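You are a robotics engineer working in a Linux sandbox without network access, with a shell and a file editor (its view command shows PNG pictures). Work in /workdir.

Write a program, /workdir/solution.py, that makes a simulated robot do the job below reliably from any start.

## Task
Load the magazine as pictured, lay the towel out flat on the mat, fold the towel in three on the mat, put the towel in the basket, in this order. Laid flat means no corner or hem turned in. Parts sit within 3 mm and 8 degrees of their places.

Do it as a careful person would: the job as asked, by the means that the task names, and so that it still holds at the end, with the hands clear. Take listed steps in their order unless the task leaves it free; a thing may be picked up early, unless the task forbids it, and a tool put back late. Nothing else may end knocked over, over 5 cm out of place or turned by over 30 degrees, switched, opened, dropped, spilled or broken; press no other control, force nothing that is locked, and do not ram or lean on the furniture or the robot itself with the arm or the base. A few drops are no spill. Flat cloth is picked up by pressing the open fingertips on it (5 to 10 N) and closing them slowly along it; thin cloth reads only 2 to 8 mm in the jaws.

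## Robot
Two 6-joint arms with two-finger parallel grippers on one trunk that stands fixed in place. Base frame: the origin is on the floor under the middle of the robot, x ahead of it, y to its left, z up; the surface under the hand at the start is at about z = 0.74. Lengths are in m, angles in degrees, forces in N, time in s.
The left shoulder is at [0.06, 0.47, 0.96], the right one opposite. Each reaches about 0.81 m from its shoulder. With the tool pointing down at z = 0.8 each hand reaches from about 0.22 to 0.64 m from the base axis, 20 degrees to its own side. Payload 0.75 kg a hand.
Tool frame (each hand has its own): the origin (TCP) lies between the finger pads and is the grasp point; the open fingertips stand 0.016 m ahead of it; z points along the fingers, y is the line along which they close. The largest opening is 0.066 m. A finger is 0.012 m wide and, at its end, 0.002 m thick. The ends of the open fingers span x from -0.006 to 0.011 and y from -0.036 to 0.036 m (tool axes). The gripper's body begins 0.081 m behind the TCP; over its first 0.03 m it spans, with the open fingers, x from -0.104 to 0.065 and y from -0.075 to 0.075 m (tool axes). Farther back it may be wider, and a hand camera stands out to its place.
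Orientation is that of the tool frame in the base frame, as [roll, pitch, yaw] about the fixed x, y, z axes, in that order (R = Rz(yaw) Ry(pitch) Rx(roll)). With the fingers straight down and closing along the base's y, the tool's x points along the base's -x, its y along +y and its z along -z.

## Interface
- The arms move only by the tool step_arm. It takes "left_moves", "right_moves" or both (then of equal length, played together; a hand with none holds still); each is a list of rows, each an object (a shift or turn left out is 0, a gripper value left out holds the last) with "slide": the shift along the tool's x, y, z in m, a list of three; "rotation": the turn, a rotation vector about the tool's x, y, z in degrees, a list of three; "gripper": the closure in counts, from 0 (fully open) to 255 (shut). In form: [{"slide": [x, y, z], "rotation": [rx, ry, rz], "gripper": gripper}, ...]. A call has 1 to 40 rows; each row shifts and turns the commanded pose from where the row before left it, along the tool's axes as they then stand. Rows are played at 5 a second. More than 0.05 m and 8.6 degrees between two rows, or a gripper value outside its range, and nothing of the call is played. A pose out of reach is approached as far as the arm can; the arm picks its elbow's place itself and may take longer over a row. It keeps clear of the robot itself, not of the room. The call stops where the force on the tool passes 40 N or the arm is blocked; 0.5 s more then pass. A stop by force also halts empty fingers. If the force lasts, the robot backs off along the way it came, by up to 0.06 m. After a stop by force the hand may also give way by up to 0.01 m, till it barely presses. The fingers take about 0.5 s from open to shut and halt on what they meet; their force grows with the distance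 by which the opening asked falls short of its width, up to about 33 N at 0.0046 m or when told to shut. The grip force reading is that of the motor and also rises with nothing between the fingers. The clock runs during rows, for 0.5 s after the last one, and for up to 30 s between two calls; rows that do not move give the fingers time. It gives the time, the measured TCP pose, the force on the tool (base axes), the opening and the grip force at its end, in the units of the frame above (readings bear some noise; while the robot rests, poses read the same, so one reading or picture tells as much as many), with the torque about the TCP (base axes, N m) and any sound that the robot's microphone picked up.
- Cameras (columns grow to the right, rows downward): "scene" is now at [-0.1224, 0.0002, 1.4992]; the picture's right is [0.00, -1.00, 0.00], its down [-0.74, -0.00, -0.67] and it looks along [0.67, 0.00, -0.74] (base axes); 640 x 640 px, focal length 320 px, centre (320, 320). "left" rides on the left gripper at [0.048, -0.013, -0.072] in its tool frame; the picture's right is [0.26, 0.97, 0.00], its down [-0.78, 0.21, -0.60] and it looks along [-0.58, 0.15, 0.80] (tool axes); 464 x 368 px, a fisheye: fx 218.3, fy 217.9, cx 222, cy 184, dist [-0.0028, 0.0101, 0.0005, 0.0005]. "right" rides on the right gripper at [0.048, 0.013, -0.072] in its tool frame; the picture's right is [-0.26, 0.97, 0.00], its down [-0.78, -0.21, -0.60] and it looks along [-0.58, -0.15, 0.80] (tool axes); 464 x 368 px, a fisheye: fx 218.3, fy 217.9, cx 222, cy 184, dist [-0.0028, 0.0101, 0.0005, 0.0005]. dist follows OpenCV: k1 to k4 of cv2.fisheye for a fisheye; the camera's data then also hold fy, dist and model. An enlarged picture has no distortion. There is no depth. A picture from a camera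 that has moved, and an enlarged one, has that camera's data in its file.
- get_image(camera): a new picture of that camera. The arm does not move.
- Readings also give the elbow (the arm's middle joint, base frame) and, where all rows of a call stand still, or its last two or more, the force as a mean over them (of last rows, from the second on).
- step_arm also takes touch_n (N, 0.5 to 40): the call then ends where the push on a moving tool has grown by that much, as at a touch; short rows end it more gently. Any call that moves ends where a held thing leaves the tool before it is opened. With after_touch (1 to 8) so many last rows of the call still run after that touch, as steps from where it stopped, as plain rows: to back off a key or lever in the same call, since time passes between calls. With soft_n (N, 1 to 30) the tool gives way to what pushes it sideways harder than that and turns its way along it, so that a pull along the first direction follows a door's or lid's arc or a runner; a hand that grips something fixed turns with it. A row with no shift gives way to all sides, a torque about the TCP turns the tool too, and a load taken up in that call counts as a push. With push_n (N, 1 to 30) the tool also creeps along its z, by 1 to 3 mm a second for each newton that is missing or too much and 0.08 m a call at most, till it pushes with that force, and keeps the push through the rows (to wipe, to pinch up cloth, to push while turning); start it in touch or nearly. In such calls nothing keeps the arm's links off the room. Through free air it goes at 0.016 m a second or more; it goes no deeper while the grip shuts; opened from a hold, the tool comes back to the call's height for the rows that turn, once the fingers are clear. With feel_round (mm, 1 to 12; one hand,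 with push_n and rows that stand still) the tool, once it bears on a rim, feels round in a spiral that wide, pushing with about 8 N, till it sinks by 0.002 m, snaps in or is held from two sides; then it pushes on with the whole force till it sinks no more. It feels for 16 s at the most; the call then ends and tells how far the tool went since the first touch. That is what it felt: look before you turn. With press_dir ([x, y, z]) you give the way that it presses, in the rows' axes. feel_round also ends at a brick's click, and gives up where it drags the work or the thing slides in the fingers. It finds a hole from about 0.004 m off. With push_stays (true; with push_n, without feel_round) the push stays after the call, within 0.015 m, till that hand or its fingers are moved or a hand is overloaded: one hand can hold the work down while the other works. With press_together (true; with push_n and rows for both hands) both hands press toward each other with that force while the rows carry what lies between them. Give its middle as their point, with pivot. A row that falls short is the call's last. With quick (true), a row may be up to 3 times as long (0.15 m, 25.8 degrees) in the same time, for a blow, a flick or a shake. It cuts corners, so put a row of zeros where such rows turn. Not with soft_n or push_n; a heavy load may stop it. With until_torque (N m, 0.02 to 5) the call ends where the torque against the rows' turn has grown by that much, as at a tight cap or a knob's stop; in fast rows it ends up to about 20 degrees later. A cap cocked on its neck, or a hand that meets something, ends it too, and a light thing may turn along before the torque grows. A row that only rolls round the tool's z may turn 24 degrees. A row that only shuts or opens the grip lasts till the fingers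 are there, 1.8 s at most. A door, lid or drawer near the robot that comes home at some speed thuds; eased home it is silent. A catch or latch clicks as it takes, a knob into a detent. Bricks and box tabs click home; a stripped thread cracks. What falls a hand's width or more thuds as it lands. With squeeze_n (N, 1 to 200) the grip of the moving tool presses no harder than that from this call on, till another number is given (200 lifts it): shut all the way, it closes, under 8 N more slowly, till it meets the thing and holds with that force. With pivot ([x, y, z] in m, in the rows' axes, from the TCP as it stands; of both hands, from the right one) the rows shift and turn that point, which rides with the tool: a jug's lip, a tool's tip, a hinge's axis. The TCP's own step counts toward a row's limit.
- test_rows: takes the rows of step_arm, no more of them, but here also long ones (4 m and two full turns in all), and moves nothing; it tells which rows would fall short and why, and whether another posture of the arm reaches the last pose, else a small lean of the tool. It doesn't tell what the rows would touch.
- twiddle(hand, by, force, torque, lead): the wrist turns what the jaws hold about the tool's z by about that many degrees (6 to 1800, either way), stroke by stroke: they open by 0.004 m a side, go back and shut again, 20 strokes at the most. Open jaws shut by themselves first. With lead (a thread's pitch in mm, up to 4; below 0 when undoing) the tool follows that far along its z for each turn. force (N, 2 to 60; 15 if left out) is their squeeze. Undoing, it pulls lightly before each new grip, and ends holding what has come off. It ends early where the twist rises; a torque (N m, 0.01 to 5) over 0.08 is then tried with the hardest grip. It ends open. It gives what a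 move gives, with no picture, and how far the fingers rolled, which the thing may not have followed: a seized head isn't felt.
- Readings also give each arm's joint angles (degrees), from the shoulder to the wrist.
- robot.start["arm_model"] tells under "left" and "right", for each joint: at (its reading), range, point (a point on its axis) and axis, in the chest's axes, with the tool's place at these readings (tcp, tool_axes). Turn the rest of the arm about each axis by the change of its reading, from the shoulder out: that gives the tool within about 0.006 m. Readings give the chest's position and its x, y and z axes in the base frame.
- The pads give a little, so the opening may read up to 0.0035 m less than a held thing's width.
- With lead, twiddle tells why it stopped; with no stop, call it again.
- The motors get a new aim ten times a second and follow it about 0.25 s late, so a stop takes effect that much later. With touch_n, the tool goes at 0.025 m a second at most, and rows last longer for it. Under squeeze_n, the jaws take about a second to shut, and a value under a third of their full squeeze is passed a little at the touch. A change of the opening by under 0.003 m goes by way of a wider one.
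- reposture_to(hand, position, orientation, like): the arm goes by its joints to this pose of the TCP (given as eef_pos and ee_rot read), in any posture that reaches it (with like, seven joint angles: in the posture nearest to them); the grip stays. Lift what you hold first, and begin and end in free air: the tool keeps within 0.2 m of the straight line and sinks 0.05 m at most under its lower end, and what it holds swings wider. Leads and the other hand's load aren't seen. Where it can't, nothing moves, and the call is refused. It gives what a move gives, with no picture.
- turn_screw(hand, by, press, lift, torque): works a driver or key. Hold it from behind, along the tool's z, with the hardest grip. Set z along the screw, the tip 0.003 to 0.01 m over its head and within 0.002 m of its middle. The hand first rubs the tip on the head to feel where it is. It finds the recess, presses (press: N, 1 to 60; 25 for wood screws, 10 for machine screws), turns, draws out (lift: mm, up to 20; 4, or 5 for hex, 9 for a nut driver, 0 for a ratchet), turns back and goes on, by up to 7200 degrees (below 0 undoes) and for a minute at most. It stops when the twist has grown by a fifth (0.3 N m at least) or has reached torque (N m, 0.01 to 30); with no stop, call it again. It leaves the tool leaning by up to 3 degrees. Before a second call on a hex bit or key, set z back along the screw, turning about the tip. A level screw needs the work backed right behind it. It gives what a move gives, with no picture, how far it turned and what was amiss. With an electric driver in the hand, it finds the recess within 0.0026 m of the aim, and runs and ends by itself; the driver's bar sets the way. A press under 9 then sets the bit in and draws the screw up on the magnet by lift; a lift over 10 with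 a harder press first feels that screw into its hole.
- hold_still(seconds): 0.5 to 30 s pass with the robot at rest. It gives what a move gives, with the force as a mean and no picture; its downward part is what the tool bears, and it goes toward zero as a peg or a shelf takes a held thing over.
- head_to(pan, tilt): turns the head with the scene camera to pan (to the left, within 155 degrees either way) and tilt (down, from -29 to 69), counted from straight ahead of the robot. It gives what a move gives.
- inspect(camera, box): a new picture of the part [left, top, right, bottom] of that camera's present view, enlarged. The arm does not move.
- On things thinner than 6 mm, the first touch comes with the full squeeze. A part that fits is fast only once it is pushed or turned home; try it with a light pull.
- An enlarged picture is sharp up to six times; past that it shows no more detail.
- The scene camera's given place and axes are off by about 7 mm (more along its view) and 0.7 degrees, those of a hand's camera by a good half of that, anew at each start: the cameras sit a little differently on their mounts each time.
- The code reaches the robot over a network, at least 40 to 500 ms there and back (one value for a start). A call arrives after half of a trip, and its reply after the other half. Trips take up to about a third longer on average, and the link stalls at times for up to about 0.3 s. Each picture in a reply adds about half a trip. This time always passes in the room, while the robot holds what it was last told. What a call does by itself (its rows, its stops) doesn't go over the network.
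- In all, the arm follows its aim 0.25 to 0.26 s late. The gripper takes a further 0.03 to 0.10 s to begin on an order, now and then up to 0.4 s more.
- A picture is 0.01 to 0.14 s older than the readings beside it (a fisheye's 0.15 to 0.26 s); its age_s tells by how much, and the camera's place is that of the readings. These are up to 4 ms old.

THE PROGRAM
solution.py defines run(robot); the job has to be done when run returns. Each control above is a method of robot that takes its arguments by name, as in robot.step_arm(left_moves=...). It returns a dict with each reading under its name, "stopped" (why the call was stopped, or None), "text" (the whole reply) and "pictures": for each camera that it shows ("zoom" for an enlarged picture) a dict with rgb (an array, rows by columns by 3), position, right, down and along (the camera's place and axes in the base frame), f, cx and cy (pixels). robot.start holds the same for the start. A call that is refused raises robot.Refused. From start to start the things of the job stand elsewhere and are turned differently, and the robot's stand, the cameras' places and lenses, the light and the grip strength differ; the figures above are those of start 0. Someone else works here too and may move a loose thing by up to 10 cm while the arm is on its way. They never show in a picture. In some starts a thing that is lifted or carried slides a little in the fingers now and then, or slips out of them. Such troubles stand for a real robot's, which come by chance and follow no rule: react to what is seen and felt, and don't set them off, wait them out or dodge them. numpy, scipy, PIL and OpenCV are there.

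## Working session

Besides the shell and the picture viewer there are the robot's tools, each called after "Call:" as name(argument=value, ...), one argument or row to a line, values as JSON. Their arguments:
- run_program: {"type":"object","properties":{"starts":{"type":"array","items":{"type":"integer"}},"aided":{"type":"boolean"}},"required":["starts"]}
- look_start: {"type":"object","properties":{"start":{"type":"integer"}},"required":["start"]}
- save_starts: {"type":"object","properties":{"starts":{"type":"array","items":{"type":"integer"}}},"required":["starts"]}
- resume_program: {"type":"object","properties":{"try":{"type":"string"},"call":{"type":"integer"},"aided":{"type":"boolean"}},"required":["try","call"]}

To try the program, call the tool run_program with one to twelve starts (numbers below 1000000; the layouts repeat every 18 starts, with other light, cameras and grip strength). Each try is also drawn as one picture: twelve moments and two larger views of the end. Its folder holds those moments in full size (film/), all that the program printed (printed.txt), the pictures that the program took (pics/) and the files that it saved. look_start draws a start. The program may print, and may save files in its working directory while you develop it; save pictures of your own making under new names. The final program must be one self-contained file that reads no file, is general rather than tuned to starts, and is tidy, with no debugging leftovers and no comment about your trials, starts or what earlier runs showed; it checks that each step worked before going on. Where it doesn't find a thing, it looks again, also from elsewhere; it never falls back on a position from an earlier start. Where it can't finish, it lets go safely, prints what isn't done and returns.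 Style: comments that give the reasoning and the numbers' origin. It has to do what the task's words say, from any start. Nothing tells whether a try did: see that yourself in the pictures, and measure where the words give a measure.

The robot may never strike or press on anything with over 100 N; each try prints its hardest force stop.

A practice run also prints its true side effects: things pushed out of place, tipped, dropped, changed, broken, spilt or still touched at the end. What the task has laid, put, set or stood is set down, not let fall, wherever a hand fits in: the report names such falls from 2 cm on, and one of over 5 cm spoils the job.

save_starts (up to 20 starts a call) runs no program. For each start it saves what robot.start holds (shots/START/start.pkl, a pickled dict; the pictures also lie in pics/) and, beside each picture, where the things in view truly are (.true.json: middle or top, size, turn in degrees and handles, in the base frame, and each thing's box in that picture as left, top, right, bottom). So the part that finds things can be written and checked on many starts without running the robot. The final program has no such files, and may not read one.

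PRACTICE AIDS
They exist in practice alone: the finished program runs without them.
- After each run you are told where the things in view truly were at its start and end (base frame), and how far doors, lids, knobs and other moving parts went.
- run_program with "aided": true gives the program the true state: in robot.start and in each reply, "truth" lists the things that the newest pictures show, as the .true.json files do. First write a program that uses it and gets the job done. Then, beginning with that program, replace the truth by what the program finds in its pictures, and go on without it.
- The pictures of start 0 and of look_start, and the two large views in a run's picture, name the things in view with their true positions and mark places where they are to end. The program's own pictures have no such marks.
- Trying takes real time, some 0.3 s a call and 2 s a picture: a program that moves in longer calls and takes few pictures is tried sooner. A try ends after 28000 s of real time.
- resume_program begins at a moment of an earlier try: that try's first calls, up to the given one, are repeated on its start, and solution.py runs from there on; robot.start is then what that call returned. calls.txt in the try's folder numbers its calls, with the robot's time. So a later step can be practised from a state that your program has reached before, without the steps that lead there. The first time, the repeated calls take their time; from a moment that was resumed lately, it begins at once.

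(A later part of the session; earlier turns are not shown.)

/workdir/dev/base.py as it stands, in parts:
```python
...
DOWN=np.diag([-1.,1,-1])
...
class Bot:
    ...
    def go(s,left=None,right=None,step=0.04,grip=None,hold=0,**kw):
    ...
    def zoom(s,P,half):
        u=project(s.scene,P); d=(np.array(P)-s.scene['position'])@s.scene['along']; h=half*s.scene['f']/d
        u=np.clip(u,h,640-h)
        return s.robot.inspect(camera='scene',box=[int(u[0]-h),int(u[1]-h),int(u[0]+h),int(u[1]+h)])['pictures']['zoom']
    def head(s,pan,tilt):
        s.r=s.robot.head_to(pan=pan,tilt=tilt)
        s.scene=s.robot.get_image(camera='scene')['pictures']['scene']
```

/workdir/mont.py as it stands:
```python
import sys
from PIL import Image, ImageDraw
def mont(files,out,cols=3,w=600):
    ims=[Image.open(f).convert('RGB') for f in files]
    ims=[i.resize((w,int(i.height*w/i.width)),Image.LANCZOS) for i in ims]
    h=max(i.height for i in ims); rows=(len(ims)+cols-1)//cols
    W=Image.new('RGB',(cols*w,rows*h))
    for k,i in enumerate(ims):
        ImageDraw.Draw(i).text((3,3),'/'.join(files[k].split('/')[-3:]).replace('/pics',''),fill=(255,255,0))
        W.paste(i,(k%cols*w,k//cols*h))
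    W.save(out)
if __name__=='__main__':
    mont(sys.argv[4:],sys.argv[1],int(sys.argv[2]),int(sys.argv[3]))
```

View /workdir/m.png

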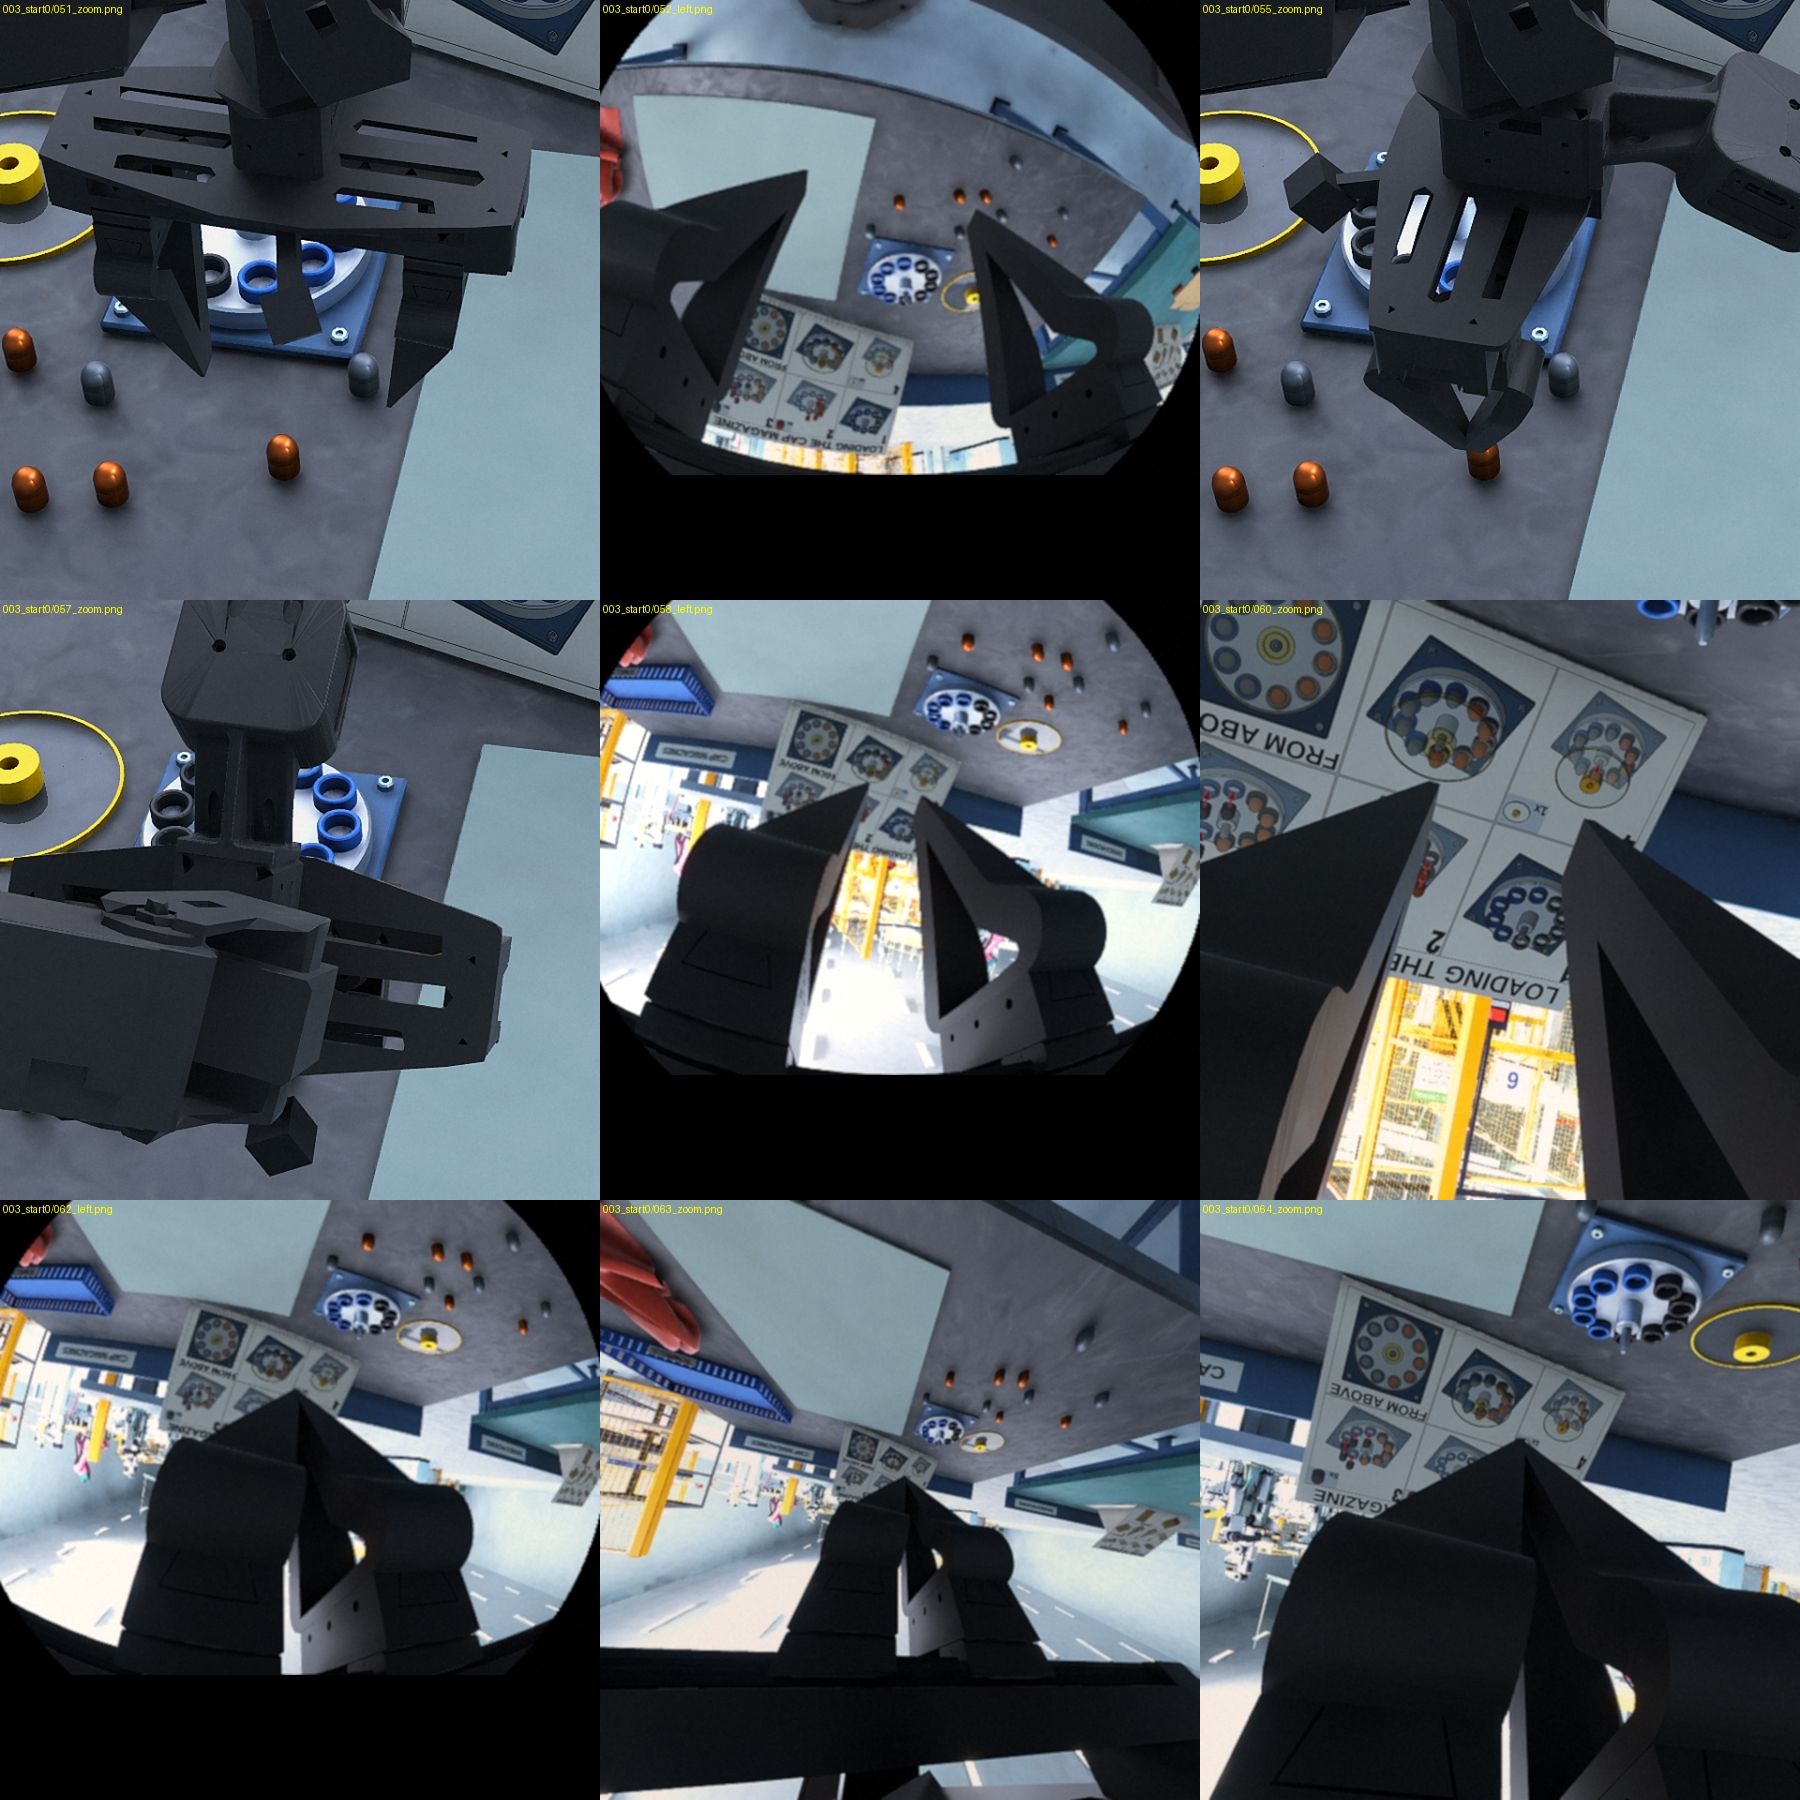

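```bash
cd /workdir; cat > dev/e2.py <<'E'
def run(robot):
    b=Bot(robot)
    T=robot.start['truth']
    b.go(left=([0.22,0.56,1.12],DOWN),right=([0.22,-0.58,1.12],DOWN))
    b.head(0,52)
    mat=np.array([t for t in T if t['name']=='mat'][0]['top'])
    tow=np.array([t for t in T if t['name']=='towel'][0]['centre'])
    b.zoom(mat+[0.32,0.2,0.13],0.26)
    b.zoom(mat+[-0.02,0.42,0],0.3)
    b.zoom(mat+[0.07,0.27,0.01],0.12)
    b.zoom(tow,0.16)
    print('ok')
E
cat dev/base.py dev/e2.py > solution.py
```

```text
(no output)
```

Call:
run_program(
  starts=[1,2,3,5,6,11,12,13],
  aided=true,
)

```text
start 1: the program ran to its end; ended at 6 s after 7 calls; force stops 0; side effects: none; picture: runs/004_start1/film.png
truly, at the start (base frame, m): plain weld tip middle [0.4, 0.258, 0.751], turned 65.0 degrees; plain weld tip middle [0.288, 0.26, 0.751], turned 141.0 degrees; plain weld tip middle [0.398, 0.2, 0.751], turned -165.0 degrees; plain weld tip middle [0.334, 0.504, 0.751], turned -12.0 degrees; plain weld tip middle [0.36, 0.211, 0.751], turned 131.0 degrees; coated weld tip middle [0.41, 0.502, 0.751], turned 39.0 degrees; coated weld tip middle [0.351, 0.316, 0.751], turned 142.0 degrees; coated weld tip middle [0.31, 0.56, 0.751], turned -12.0 degrees; coated weld tip middle [0.367, 0.451, 0.751], turned 69.0 degrees; coated weld tip middle [0.277, 0.199, 0.751], turned 178.0 degrees; magazine cover middle [0.528, 0.396, 0.75], turned -57.0 degrees; towel middle [0.36, -0.33, 0.757], its own corners [[0.392, -0.277, 0.755], [0.42, -0.413, 0.741], [0.398, -0.365, 0.764], [0.282, -0.239, 0.741]], 28% lying open; mat top [0.42, -0.025, 0.744], turned -90.0 degrees; basket top [0.679, -0.298, 0.744], turned -115.0 degrees
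truly, at the end (base frame, m): plain weld tip middle [0.4, 0.258, 0.751], turned 65.0 degrees; plain weld tip middle [0.288, 0.26, 0.751], turned 141.0 degrees; plain weld tip middle [0.398, 0.2, 0.751], turned -165.0 degrees; plain weld tip middle [0.334, 0.504, 0.751], turned -12.0 degrees; plain weld tip middle [0.36, 0.211, 0.751], turned 131.0 degrees; coated weld tip middle [0.41, 0.502, 0.751], turned 39.0 degrees; coated weld tip middle [0.351, 0.316, 0.751], turned 142.0 degrees; coated weld tip middle [0.31, 0.56, 0.751], turned -12.0 degrees; coated weld tip middle [0.367, 0.451, 0.751], turned 69.0 degrees; coated weld tip middle [0.277, 0.199, 0.751], turned 178.0 degrees; magazine cover middle [0.528, 0.396, 0.75], turned -57.0 degrees; towel middle [0.36, -0.33, 0.757], its own corners [[0.392, -0.277, 0.755], [0.42, -0.413, 0.741], [0.398, -0.365, 0.764], [0.282, -0.239, 0.741]], 28% lying open; mat top [0.42, -0.025, 0.744], turned -90.0 degrees; basket top [0.679, -0.298, 0.744], turned -115.0 degrees
ok

start 2: the program ran to its end; ended at 5 s after 7 calls; force stops 0; side effects: none; picture: runs/004_start2/film.png
truly, at the start (base frame, m): plain weld tip middle [0.353, 0.07, 0.751], turned 127.0 degrees; plain weld tip middle [0.391, 0.183, 0.751], turned -98.0 degrees; plain weld tip middle [0.344, 0.342, 0.751], turned -110.0 degrees; plain weld tip middle [0.34, 0.113, 0.751], turned 18.0 degrees; plain weld tip middle [0.462, 0.268, 0.751], turned 86.0 degrees; coated weld tip middle [0.299, 0.155, 0.751], turned 98.0 degrees; coated weld tip middle [0.442, 0.042, 0.751], turned -164.0 degrees; coated weld tip middle [0.31, 0.06, 0.751], turned -6.0 degrees; coated weld tip middle [0.344, 0.159, 0.751], turned 90.0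 degrees; coated weld tip middle [0.615, 0.192, 0.751], turned 85.0 degrees; magazine cover middle [0.57, 0.309, 0.75], turned 13.0 degrees; towel middle [0.374, -0.55, 0.758], its own corners [[0.44, -0.538, 0.741], [0.385, -0.653, 0.742], [0.353, -0.672, 0.768], [0.353, -0.489, 0.741]], 34% lying open; mat top [0.47, -0.175, 0.744], turned -90.0 degrees; basket top [0.651, -0.55, 0.744], turned -95.0 degrees
truly, at the end (base frame, m): plain weld tip middle [0.353, 0.07, 0.751], turned 127.0 degrees; plain weld tip middle [0.391, 0.183, 0.751], turned -98.0 degrees; plain weld tip middle [0.344, 0.342, 0.751], turned -110.0 degrees; plain weld tip middle [0.34, 0.113, 0.751], turned 18.0 degrees; plain weld tip middle [0.462, 0.268, 0.751], turned 86.0 degrees; coated weld tip middle [0.299, 0.155, 0.751], turned 98.0 degrees; coated weld tip middle [0.442, 0.042, 0.751], turned -164.0 degrees; coated weld tip middle [0.31, 0.06, 0.751], turned -6.0 degrees; coated weld tip middle [0.344, 0.159, 0.751], turned 90.0 degrees; coated weld tip middle [0.615, 0.192, 0.751], turned 85.0 degrees; magazine cover middle [0.57, 0.309, 0.75], turned 13.0 degrees; towel middle [0.374, -0.55, 0.758], its own corners [[0.44, -0.538, 0.741], [0.385, -0.653, 0.742], [0.353, -0.672, 0.768], [0.353, -0.489, 0.741]], 34% lying open; mat top [0.47, -0.175, 0.744], turned -90.0 degrees; basket top [0.651, -0.55, 0.744], turned -95.0 degrees
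ok

start 3: the program ran to its end; ended at 6 s after 7 calls; force stops 0; side effects: none; picture: runs/004_start3/film.png
truly, at the start (base frame, m): plain weld tip middle [0.277, 0.416, 0.751], turned 130.0 degrees; plain weld tip middle [0.435, 0.277, 0.751], turned 61.0 degrees; plain weld tip middle [0.351, 0.239, 0.751], turned 175.0 degrees; plain weld tip middle [0.413, 0.113, 0.751], turned -146.0 degrees; plain weld tip middle [0.443, 0.503, 0.751], turned 48.0 degrees; coated weld tip middle [0.597, 0.302, 0.751], turned -82.0 degrees; coated weld tip middle [0.312, 0.184, 0.751], turned 35.0 degrees; coated weld tip middle [0.333, 0.367, 0.751], turned -130.0 degrees; coated weld tip middle [0.54, 0.347, 0.751], turned -92.0 degrees; coated weld tip middle [0.379, 0.183, 0.751], turned -144.0 degrees; magazine cover middle [0.583, 0.434, 0.75], turned 178.0 degrees; towel middle [0.388, -0.435, 0.759], its own corners [[0.42, -0.399, 0.743], [0.448, -0.516, 0.741], [0.439, -0.53, 0.748], [0.251, -0.4, 0.741]], 36% lying open; mat top [0.47, -0.075, 0.744], turned -90.0 degrees; basket top [0.676, -0.469, 0.744], turned -106.0 degrees
truly, at the end (base frame, m): plain weld tip middle [0.277, 0.416, 0.751], turned 130.0 degrees; plain weld tip middle [0.435, 0.277, 0.751], turned 61.0 degrees; plain weld tip middle [0.351, 0.239, 0.751], turned 175.0 degrees; plain weld tip middle [0.413, 0.113, 0.751], turned -146.0 degrees; plain weld tip middle [0.443, 0.503, 0.751], turned 48.0 degrees; coated weld tip middle [0.597, 0.302, 0.751], turned -82.0 degrees; coated weld tip middle [0.312, 0.184, 0.751], turned 35.0 degrees; coated weld tip middle [0.333, 0.367, 0.751], turned -130.0 degrees; coated weld tip middle [0.54, 0.347, 0.751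], turned -92.0 degrees; coated weld tip middle [0.379, 0.183, 0.751], turned -144.0 degrees; magazine cover middle [0.583, 0.434, 0.75], turned 178.0 degrees; towel middle [0.388, -0.435, 0.759], its own corners [[0.42, -0.399, 0.743], [0.448, -0.516, 0.741], [0.439, -0.53, 0.748], [0.251, -0.4, 0.741]], 36% lying open; mat top [0.47, -0.075, 0.744], turned -90.0 degrees; basket top [0.676, -0.469, 0.744], turned -106.0 degrees
ok

start 5: the program ran to its end; ended at 6 s after 7 calls; force stops 0; side effects: none; picture: runs/004_start5/film.png
truly, at the start (base frame, m): plain weld tip middle [0.389, 0.132, 0.751], turned -145.0 degrees; plain weld tip middle [0.304, 0.164, 0.751], turned 139.0 degrees; plain weld tip middle [0.282, 0.103, 0.751], turned 98.0 degrees; plain weld tip middle [0.272, 0.254, 0.751], turned -67.0 degrees; plain weld tip middle [0.345, 0.191, 0.751], turned 173.0 degrees; coated weld tip middle [0.348, 0.143, 0.751], turned -19.0 degrees; coated weld tip middle [0.336, 0.352, 0.751], turned 48.0 degrees; coated weld tip middle [0.281, 0.217, 0.751], turned 81.0 degrees; coated weld tip middle [0.283, 0.3, 0.751], turned -116.0 degrees; coated weld tip middle [0.33, 0.309, 0.751], turned 51.0 degrees; magazine cover middle [0.489, 0.378, 0.75], turned -173.0 degrees; towel middle [0.385, -0.507, 0.76], its own corners [[0.385, -0.482, 0.741], [0.403, -0.596, 0.741], [0.406, -0.61, 0.743], [0.316, -0.433, 0.745]], 29% lying open; mat top [0.42, -0.125, 0.744], turned -90.0 degrees; basket top [0.564, -0.529, 0.744], turned -85.0 degrees
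truly, at the end (base frame, m): plain weld tip middle [0.389, 0.132, 0.751], turned -145.0 degrees; plain weld tip middle [0.304, 0.164, 0.751], turned 139.0 degrees; plain weld tip middle [0.282, 0.103, 0.751], turned 98.0 degrees; plain weld tip middle [0.272, 0.254, 0.751], turned -67.0 degrees; plain weld tip middle [0.345, 0.191, 0.751], turned 173.0 degrees; coated weld tip middle [0.348, 0.143, 0.751], turned -19.0 degrees; coated weld tip middle [0.336, 0.352, 0.751], turned 48.0 degrees; coated weld tip middle [0.281, 0.217, 0.751], turned 81.0 degrees; coated weld tip middle [0.283, 0.3, 0.751], turned -116.0 degrees; coated weld tip middle [0.33, 0.309, 0.751], turned 51.0 degrees; magazine cover middle [0.489, 0.378, 0.75], turned -173.0 degrees; towel middle [0.385, -0.507, 0.76], its own corners [[0.385, -0.482, 0.741], [0.403, -0.596, 0.741], [0.406, -0.61, 0.743], [0.316, -0.433, 0.745]], 29% lying open; mat top [0.42, -0.125, 0.744], turned -90.0 degrees; basket top [0.564, -0.529, 0.744], turned -85.0 degrees
ok

start 6: the program ran to its end; ended at 5 s after 7 calls; force stops 0; side effects: none; picture: runs/004_start6/film.png
truly, at the start (base frame, m): plain weld tip middle [0.395, 0.219, 0.751], turned 137.0 degrees; plain weld tip middle [0.32, 0.125, 0.751], turned -45.0 degrees; plain weld tip middle [0.388, 0.084, 0.751], turned -39.0 degrees; plain weld tip middle [0.238, 0.161, 0.751], turned -84.0 degrees; plain weld tip middle [0.508, 0.467, 0.751], turned -45.0 degrees; coated weld tip middle [0.25, 0.276, 0.751], turned 167.0 degrees; coated weld tip middle [0.396, 0.126, 0.751], turned 166.0 degrees; coated weld tip middle [0.346, 0.245, 0.751], turned 176.0 degrees; coated weld tip middle [0.281, 0.197, 0.751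], turned -66.0 degrees; coated weld tip middle [0.32, 0.281, 0.751], turned 34.0 degrees; magazine cover middle [0.471, 0.324, 0.75], turned -87.0 degrees; towel middle [0.328, -0.431, 0.756], its own corners [[0.328, -0.419, 0.741], [0.348, -0.516, 0.741], [0.354, -0.545, 0.762], [0.285, -0.374, 0.741]], 32% lying open; mat top [0.42, -0.125, 0.744], turned -90.0 degrees; basket top [0.61, -0.516, 0.744], turned -79.0 degrees
truly, at the end (base frame, m): plain weld tip middle [0.395, 0.219, 0.751], turned 137.0 degrees; plain weld tip middle [0.32, 0.125, 0.751], turned -45.0 degrees; plain weld tip middle [0.388, 0.084, 0.751], turned -39.0 degrees; plain weld tip middle [0.238, 0.161, 0.751], turned -84.0 degrees; coated weld tip middle [0.25, 0.276, 0.751], turned 167.0 degrees; coated weld tip middle [0.396, 0.126, 0.751], turned 166.0 degrees; coated weld tip middle [0.346, 0.245, 0.751], turned 176.0 degrees; coated weld tip middle [0.281, 0.197, 0.751], turned -66.0 degrees; coated weld tip middle [0.32, 0.281, 0.751], turned 34.0 degrees; magazine cover middle [0.471, 0.324, 0.75], turned -87.0 degrees; towel middle [0.328, -0.431, 0.756], its own corners [[0.328, -0.419, 0.741], [0.348, -0.516, 0.741], [0.354, -0.545, 0.762], [0.285, -0.374, 0.741]], 32% lying open; mat top [0.42, -0.125, 0.744], turned -90.0 degrees; basket top [0.61, -0.516, 0.744], turned -79.0 degrees
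ok

start 11: the program ran to its end; ended at 5 s after 7 calls; force stops 0; side effects: none; picture: runs/004_start11/film.png
truly, at the start (base frame, m): plain weld tip middle [0.37, 0.199, 0.751], turned -57.0 degrees; plain weld tip middle [0.412, 0.217, 0.751], turned 79.0 degrees; plain weld tip middle [0.235, 0.23, 0.751], turned 74.0 degrees; plain weld tip middle [0.359, 0.452, 0.751], turned -42.0 degrees; plain weld tip middle [0.58, 0.264, 0.751], turned 52.0 degrees; coated weld tip middle [0.451, 0.344, 0.751], turned -42.0 degrees; coated weld tip middle [0.362, 0.283, 0.751], turned -54.0 degrees; coated weld tip middle [0.337, 0.566, 0.751], turned -60.0 degrees; coated weld tip middle [0.29, 0.21, 0.751], turned -107.0 degrees; coated weld tip middle [0.393, 0.41, 0.751], turned -45.0 degrees; magazine cover middle [0.558, 0.476, 0.75], turned -10.0 degrees; towel middle [0.375, -0.376, 0.757], its own corners [[0.398, -0.369, 0.741], [0.386, -0.491, 0.741], [0.31, -0.486, 0.741], [0.34, -0.285, 0.741]], 37% lying open; mat top [0.42, -0.025, 0.744], turned -90.0 degrees; basket top [0.617, -0.42, 0.744], turned -66.0 degrees; basket middle [0.617, -0.42, 0.76], turned -66.0 degrees
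truly, at the end (base frame, m): plain weld tip middle [0.37, 0.199, 0.751], turned -57.0 degrees; plain weld tip middle [0.412, 0.217, 0.751], turned 79.0 degrees; plain weld tip middle [0.235, 0.23, 0.751], turned 74.0 degrees; plain weld tip middle [0.359, 0.452, 0.751], turned -42.0 degrees; coated weld tip middle [0.362, 0.283, 0.751], turned -54.0 degrees; coated weld tip middle [0.337, 0.566, 0.751], turned -60.0 degrees; coated weld tip middle [0.29, 0.21, 0.751], turned -107.0 degrees; coated weld tip middle [0.393, 0.41, 0.751], turned -45.0 degrees; magazine cover middle [0.558, 0.476, 0.75], turned -10.0 degrees; towel middle [0.375, -0.376, 0.757], its own corners [[0.398, -0.369, 0.741], [0.386, -0.491, 0.741], [0.31, -0.486, 0.741], [0.34, -0.285, 0.741]], 37% lying open; mat top [0.42, -0.025, 0.744], turned -90.0 degrees; basket top [0.617, -0.42, 0.744], turned -66.0 degrees
ok

start 12: the program ran to its end; ended at 5 s after 7 calls; force stops 0; side effects: none; picture: runs/004_start12/film.png
truly, at the start (base frame, m): plain weld tip middle [0.592, 0.374, 0.751], turned -171.0 degrees; plain weld tip middle [0.618, 0.328, 0.751], turned 44.0 degrees; plain weld tip middle [0.461, 0.468, 0.751], turned 170.0 degrees; plain weld tip middle [0.562, 0.465, 0.751], turned 171.0 degrees; plain weld tip middle [0.515, 0.436, 0.751], turned 6.0 degrees; coated weld tip middle [0.436, 0.27, 0.751], turned 121.0 degrees; coated weld tip middle [0.478, 0.231, 0.751], turned -17.0 degrees; coated weld tip middle [0.412, 0.15, 0.751], turned -105.0 degrees; coated weld tip middle [0.428, 0.228, 0.751], turned -52.0 degrees; coated weld tip middle [0.45, 0.352, 0.751], turned -47.0 degrees; magazine cover middle [0.699, 0.447, 0.75], turned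 -59.0 degrees; towel middle [0.484, -0.377, 0.758], its own corners [[0.477, -0.354, 0.741], [0.525, -0.459, 0.741], [0.521, -0.489, 0.747], [0.403, -0.283, 0.741]], 32% lying open; mat top [0.57, -0.075, 0.744], turned -90.0 degrees; basket top [0.686, -0.462, 0.744], turned -89.0 degrees
truly, at the end (base frame, m): plain weld tip middle [0.592, 0.374, 0.751], turned -171.0 degrees; plain weld tip middle [0.618, 0.328, 0.751], turned 44.0 degrees; plain weld tip middle [0.461, 0.468, 0.751], turned 170.0 degrees; plain weld tip middle [0.562, 0.465, 0.751], turned 171.0 degrees; plain weld tip middle [0.515, 0.436, 0.751], turned 6.0 degrees; coated weld tip middle [0.436, 0.27, 0.751], turned 121.0 degrees; coated weld tip middle [0.478, 0.231, 0.751], turned -17.0 degrees; coated weld tip middle [0.412, 0.15, 0.751], turned -105.0 degrees; coated weld tip middle [0.428, 0.228, 0.751], turned -52.0 degrees; coated weld tip middle [0.45, 0.352, 0.751], turned -47.0 degrees; magazine cover middle [0.699, 0.447, 0.75], turned -59.0 degrees; towel middle [0.484, -0.377, 0.758], its own corners [[0.477, -0.354, 0.741], [0.525, -0.459, 0.741], [0.521, -0.489, 0.747], [0.403, -0.283, 0.741]], 32% lying open; mat top [0.57, -0.075, 0.744], turned -90.0 degrees; basket top [0.686, -0.462, 0.744], turned -89.0 degrees
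ok

start 13: the program ran to its end; ended at 5 s after 7 calls; force stops 0; side effects: none; picture: runs/004_start13/film.png
truly, at the start (base frame, m): plain weld tip middle [0.327, 0.13, 0.751], turned -5.0 degrees; plain weld tip middle [0.309, 0.097, 0.751], turned -179.0 degrees; plain weld tip middle [0.265, 0.093, 0.751], turned 104.0 degrees; plain weld tip middle [0.402, 0.14, 0.751], turned 13.0 degrees; plain weld tip middle [0.274, 0.33, 0.751], turned -8.0 degrees; coated weld tip middle [0.313, 0.203, 0.751], turned 104.0 degrees; coated weld tip middle [0.376, 0.38, 0.751], turned -167.0 degrees; coated weld tip middle [0.413, 0.425, 0.751], turned -134.0 degrees; coated weld tip middle [0.287, 0.148, 0.751], turned -38.0 degrees; magazine cover middle [0.477, 0.321, 0.75], turned 6.0 degrees; towel middle [0.359, -0.432, 0.758], its own corners [[0.395, -0.408, 0.741], [0.41, -0.512, 0.758], [0.318, -0.554, 0.752], [0.333, -0.335, 0.741]], 33% lying open; mat top [0.42, -0.125, 0.744], turned -90.0 degrees; basket top [0.57, -0.549, 0.744], turned -99.0 degrees
truly, at the end (base frame, m): plain weld tip middle [0.327, 0.13, 0.751], turned -5.0 degrees; plain weld tip middle [0.309, 0.097, 0.751], turned -179.0 degrees; plain weld tip middle [0.265, 0.093, 0.751], turned 104.0 degrees; plain weld tip middle [0.402, 0.14, 0.751], turned 13.0 degrees; plain weld tip middle [0.274, 0.33, 0.751], turned -8.0 degrees; coated weld tip middle [0.313, 0.203, 0.751], turned 104.0 degrees; coated weld tip middle [0.376, 0.38, 0.751], turned -167.0 degrees; coated weld tip middle [0.413, 0.425, 0.751], turned -134.0 degrees; coated weld tip middle [0.287, 0.148, 0.751], turned -38.0 degrees; magazine cover middle [0.477, 0.321, 0.75], turned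 6.0 degrees; towel middle [0.359, -0.432, 0.758], its own corners [[0.395, -0.408, 0.741], [0.41, -0.512, 0.758], [0.318, -0.554, 0.752], [0.333, -0.335, 0.741]], 33% lying open; mat top [0.42, -0.125, 0.744], turned -90.0 degrees; basket top [0.57, -0.549, 0.744], turned -99.0 degrees
ok
```

```bash
cd /workdir; ls runs; ls runs/*start1/pics; ls -l --time-style=full-iso runs/*/printed.txt
```

```text
002_start0
003_start0
004_start1
004_start11
004_start12
004_start13
004_start2
004_start3
004_start5
004_start6
000_left.json
000_left.png
000_right.json
000_right.png
000_scene.json
000_scene.png
003_scene.json
003_scene.png
004_zoom.json
004_zoom.png
005_zoom.json
005_zoom.png
006_zoom.json
006_zoom.png
007_zoom.json
007_zoom.png
-rw-r--r-- 1 agent agent  4267 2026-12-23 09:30:37.594109712 +0000 runs/002_start0/printed.txt
-rw-r--r-- 1 agent agent 11300 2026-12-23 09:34:21.209373720 +0000 runs/003_start0/printed.txt
-rw-r--r-- 1 agent agent     3 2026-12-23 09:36:14.142123907 +0000 runs/004_start1/printed.txt
-rw-r--r-- 1 agent agent     3 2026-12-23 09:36:15.182123951 +0000 runs/004_start11/printed.txt
-rw-r--r-- 1 agent agent     3 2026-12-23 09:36:13.562123883 +0000 runs/004_start12/printed.txt
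-rw-r--r-- 1 agent agent     3 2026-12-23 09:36:56.582125697 +0000 runs/004_start13/printed.txt
-rw-r--r-- 1 agent agent     3 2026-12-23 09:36:55.598125656 +0000 runs/004_start2/printed.txt
-rw-r--r-- 1 agent agent     3 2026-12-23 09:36:17.534124050 +0000 runs/004_start3/printed.txt
-rw-r--r-- 1 agent agent     3 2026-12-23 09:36:17.190124036 +0000 runs/004_start5/printed.txt
-rw-r--r-- 1 agent agent     3 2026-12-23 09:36:14.666123929 +0000 runs/004_start6/printed.txt
```

```bash
cd /workdir; python3 mont.py m.png 4 450 runs/004_*/pics/004_zoom.png runs/004_*/pics/005_zoom.png;  python3 mont.py m2.png 4 450 runs/004_*/pics/006_zoom.png runs/004_*/pics/007_zoom.png
```

```text
(no output)
```

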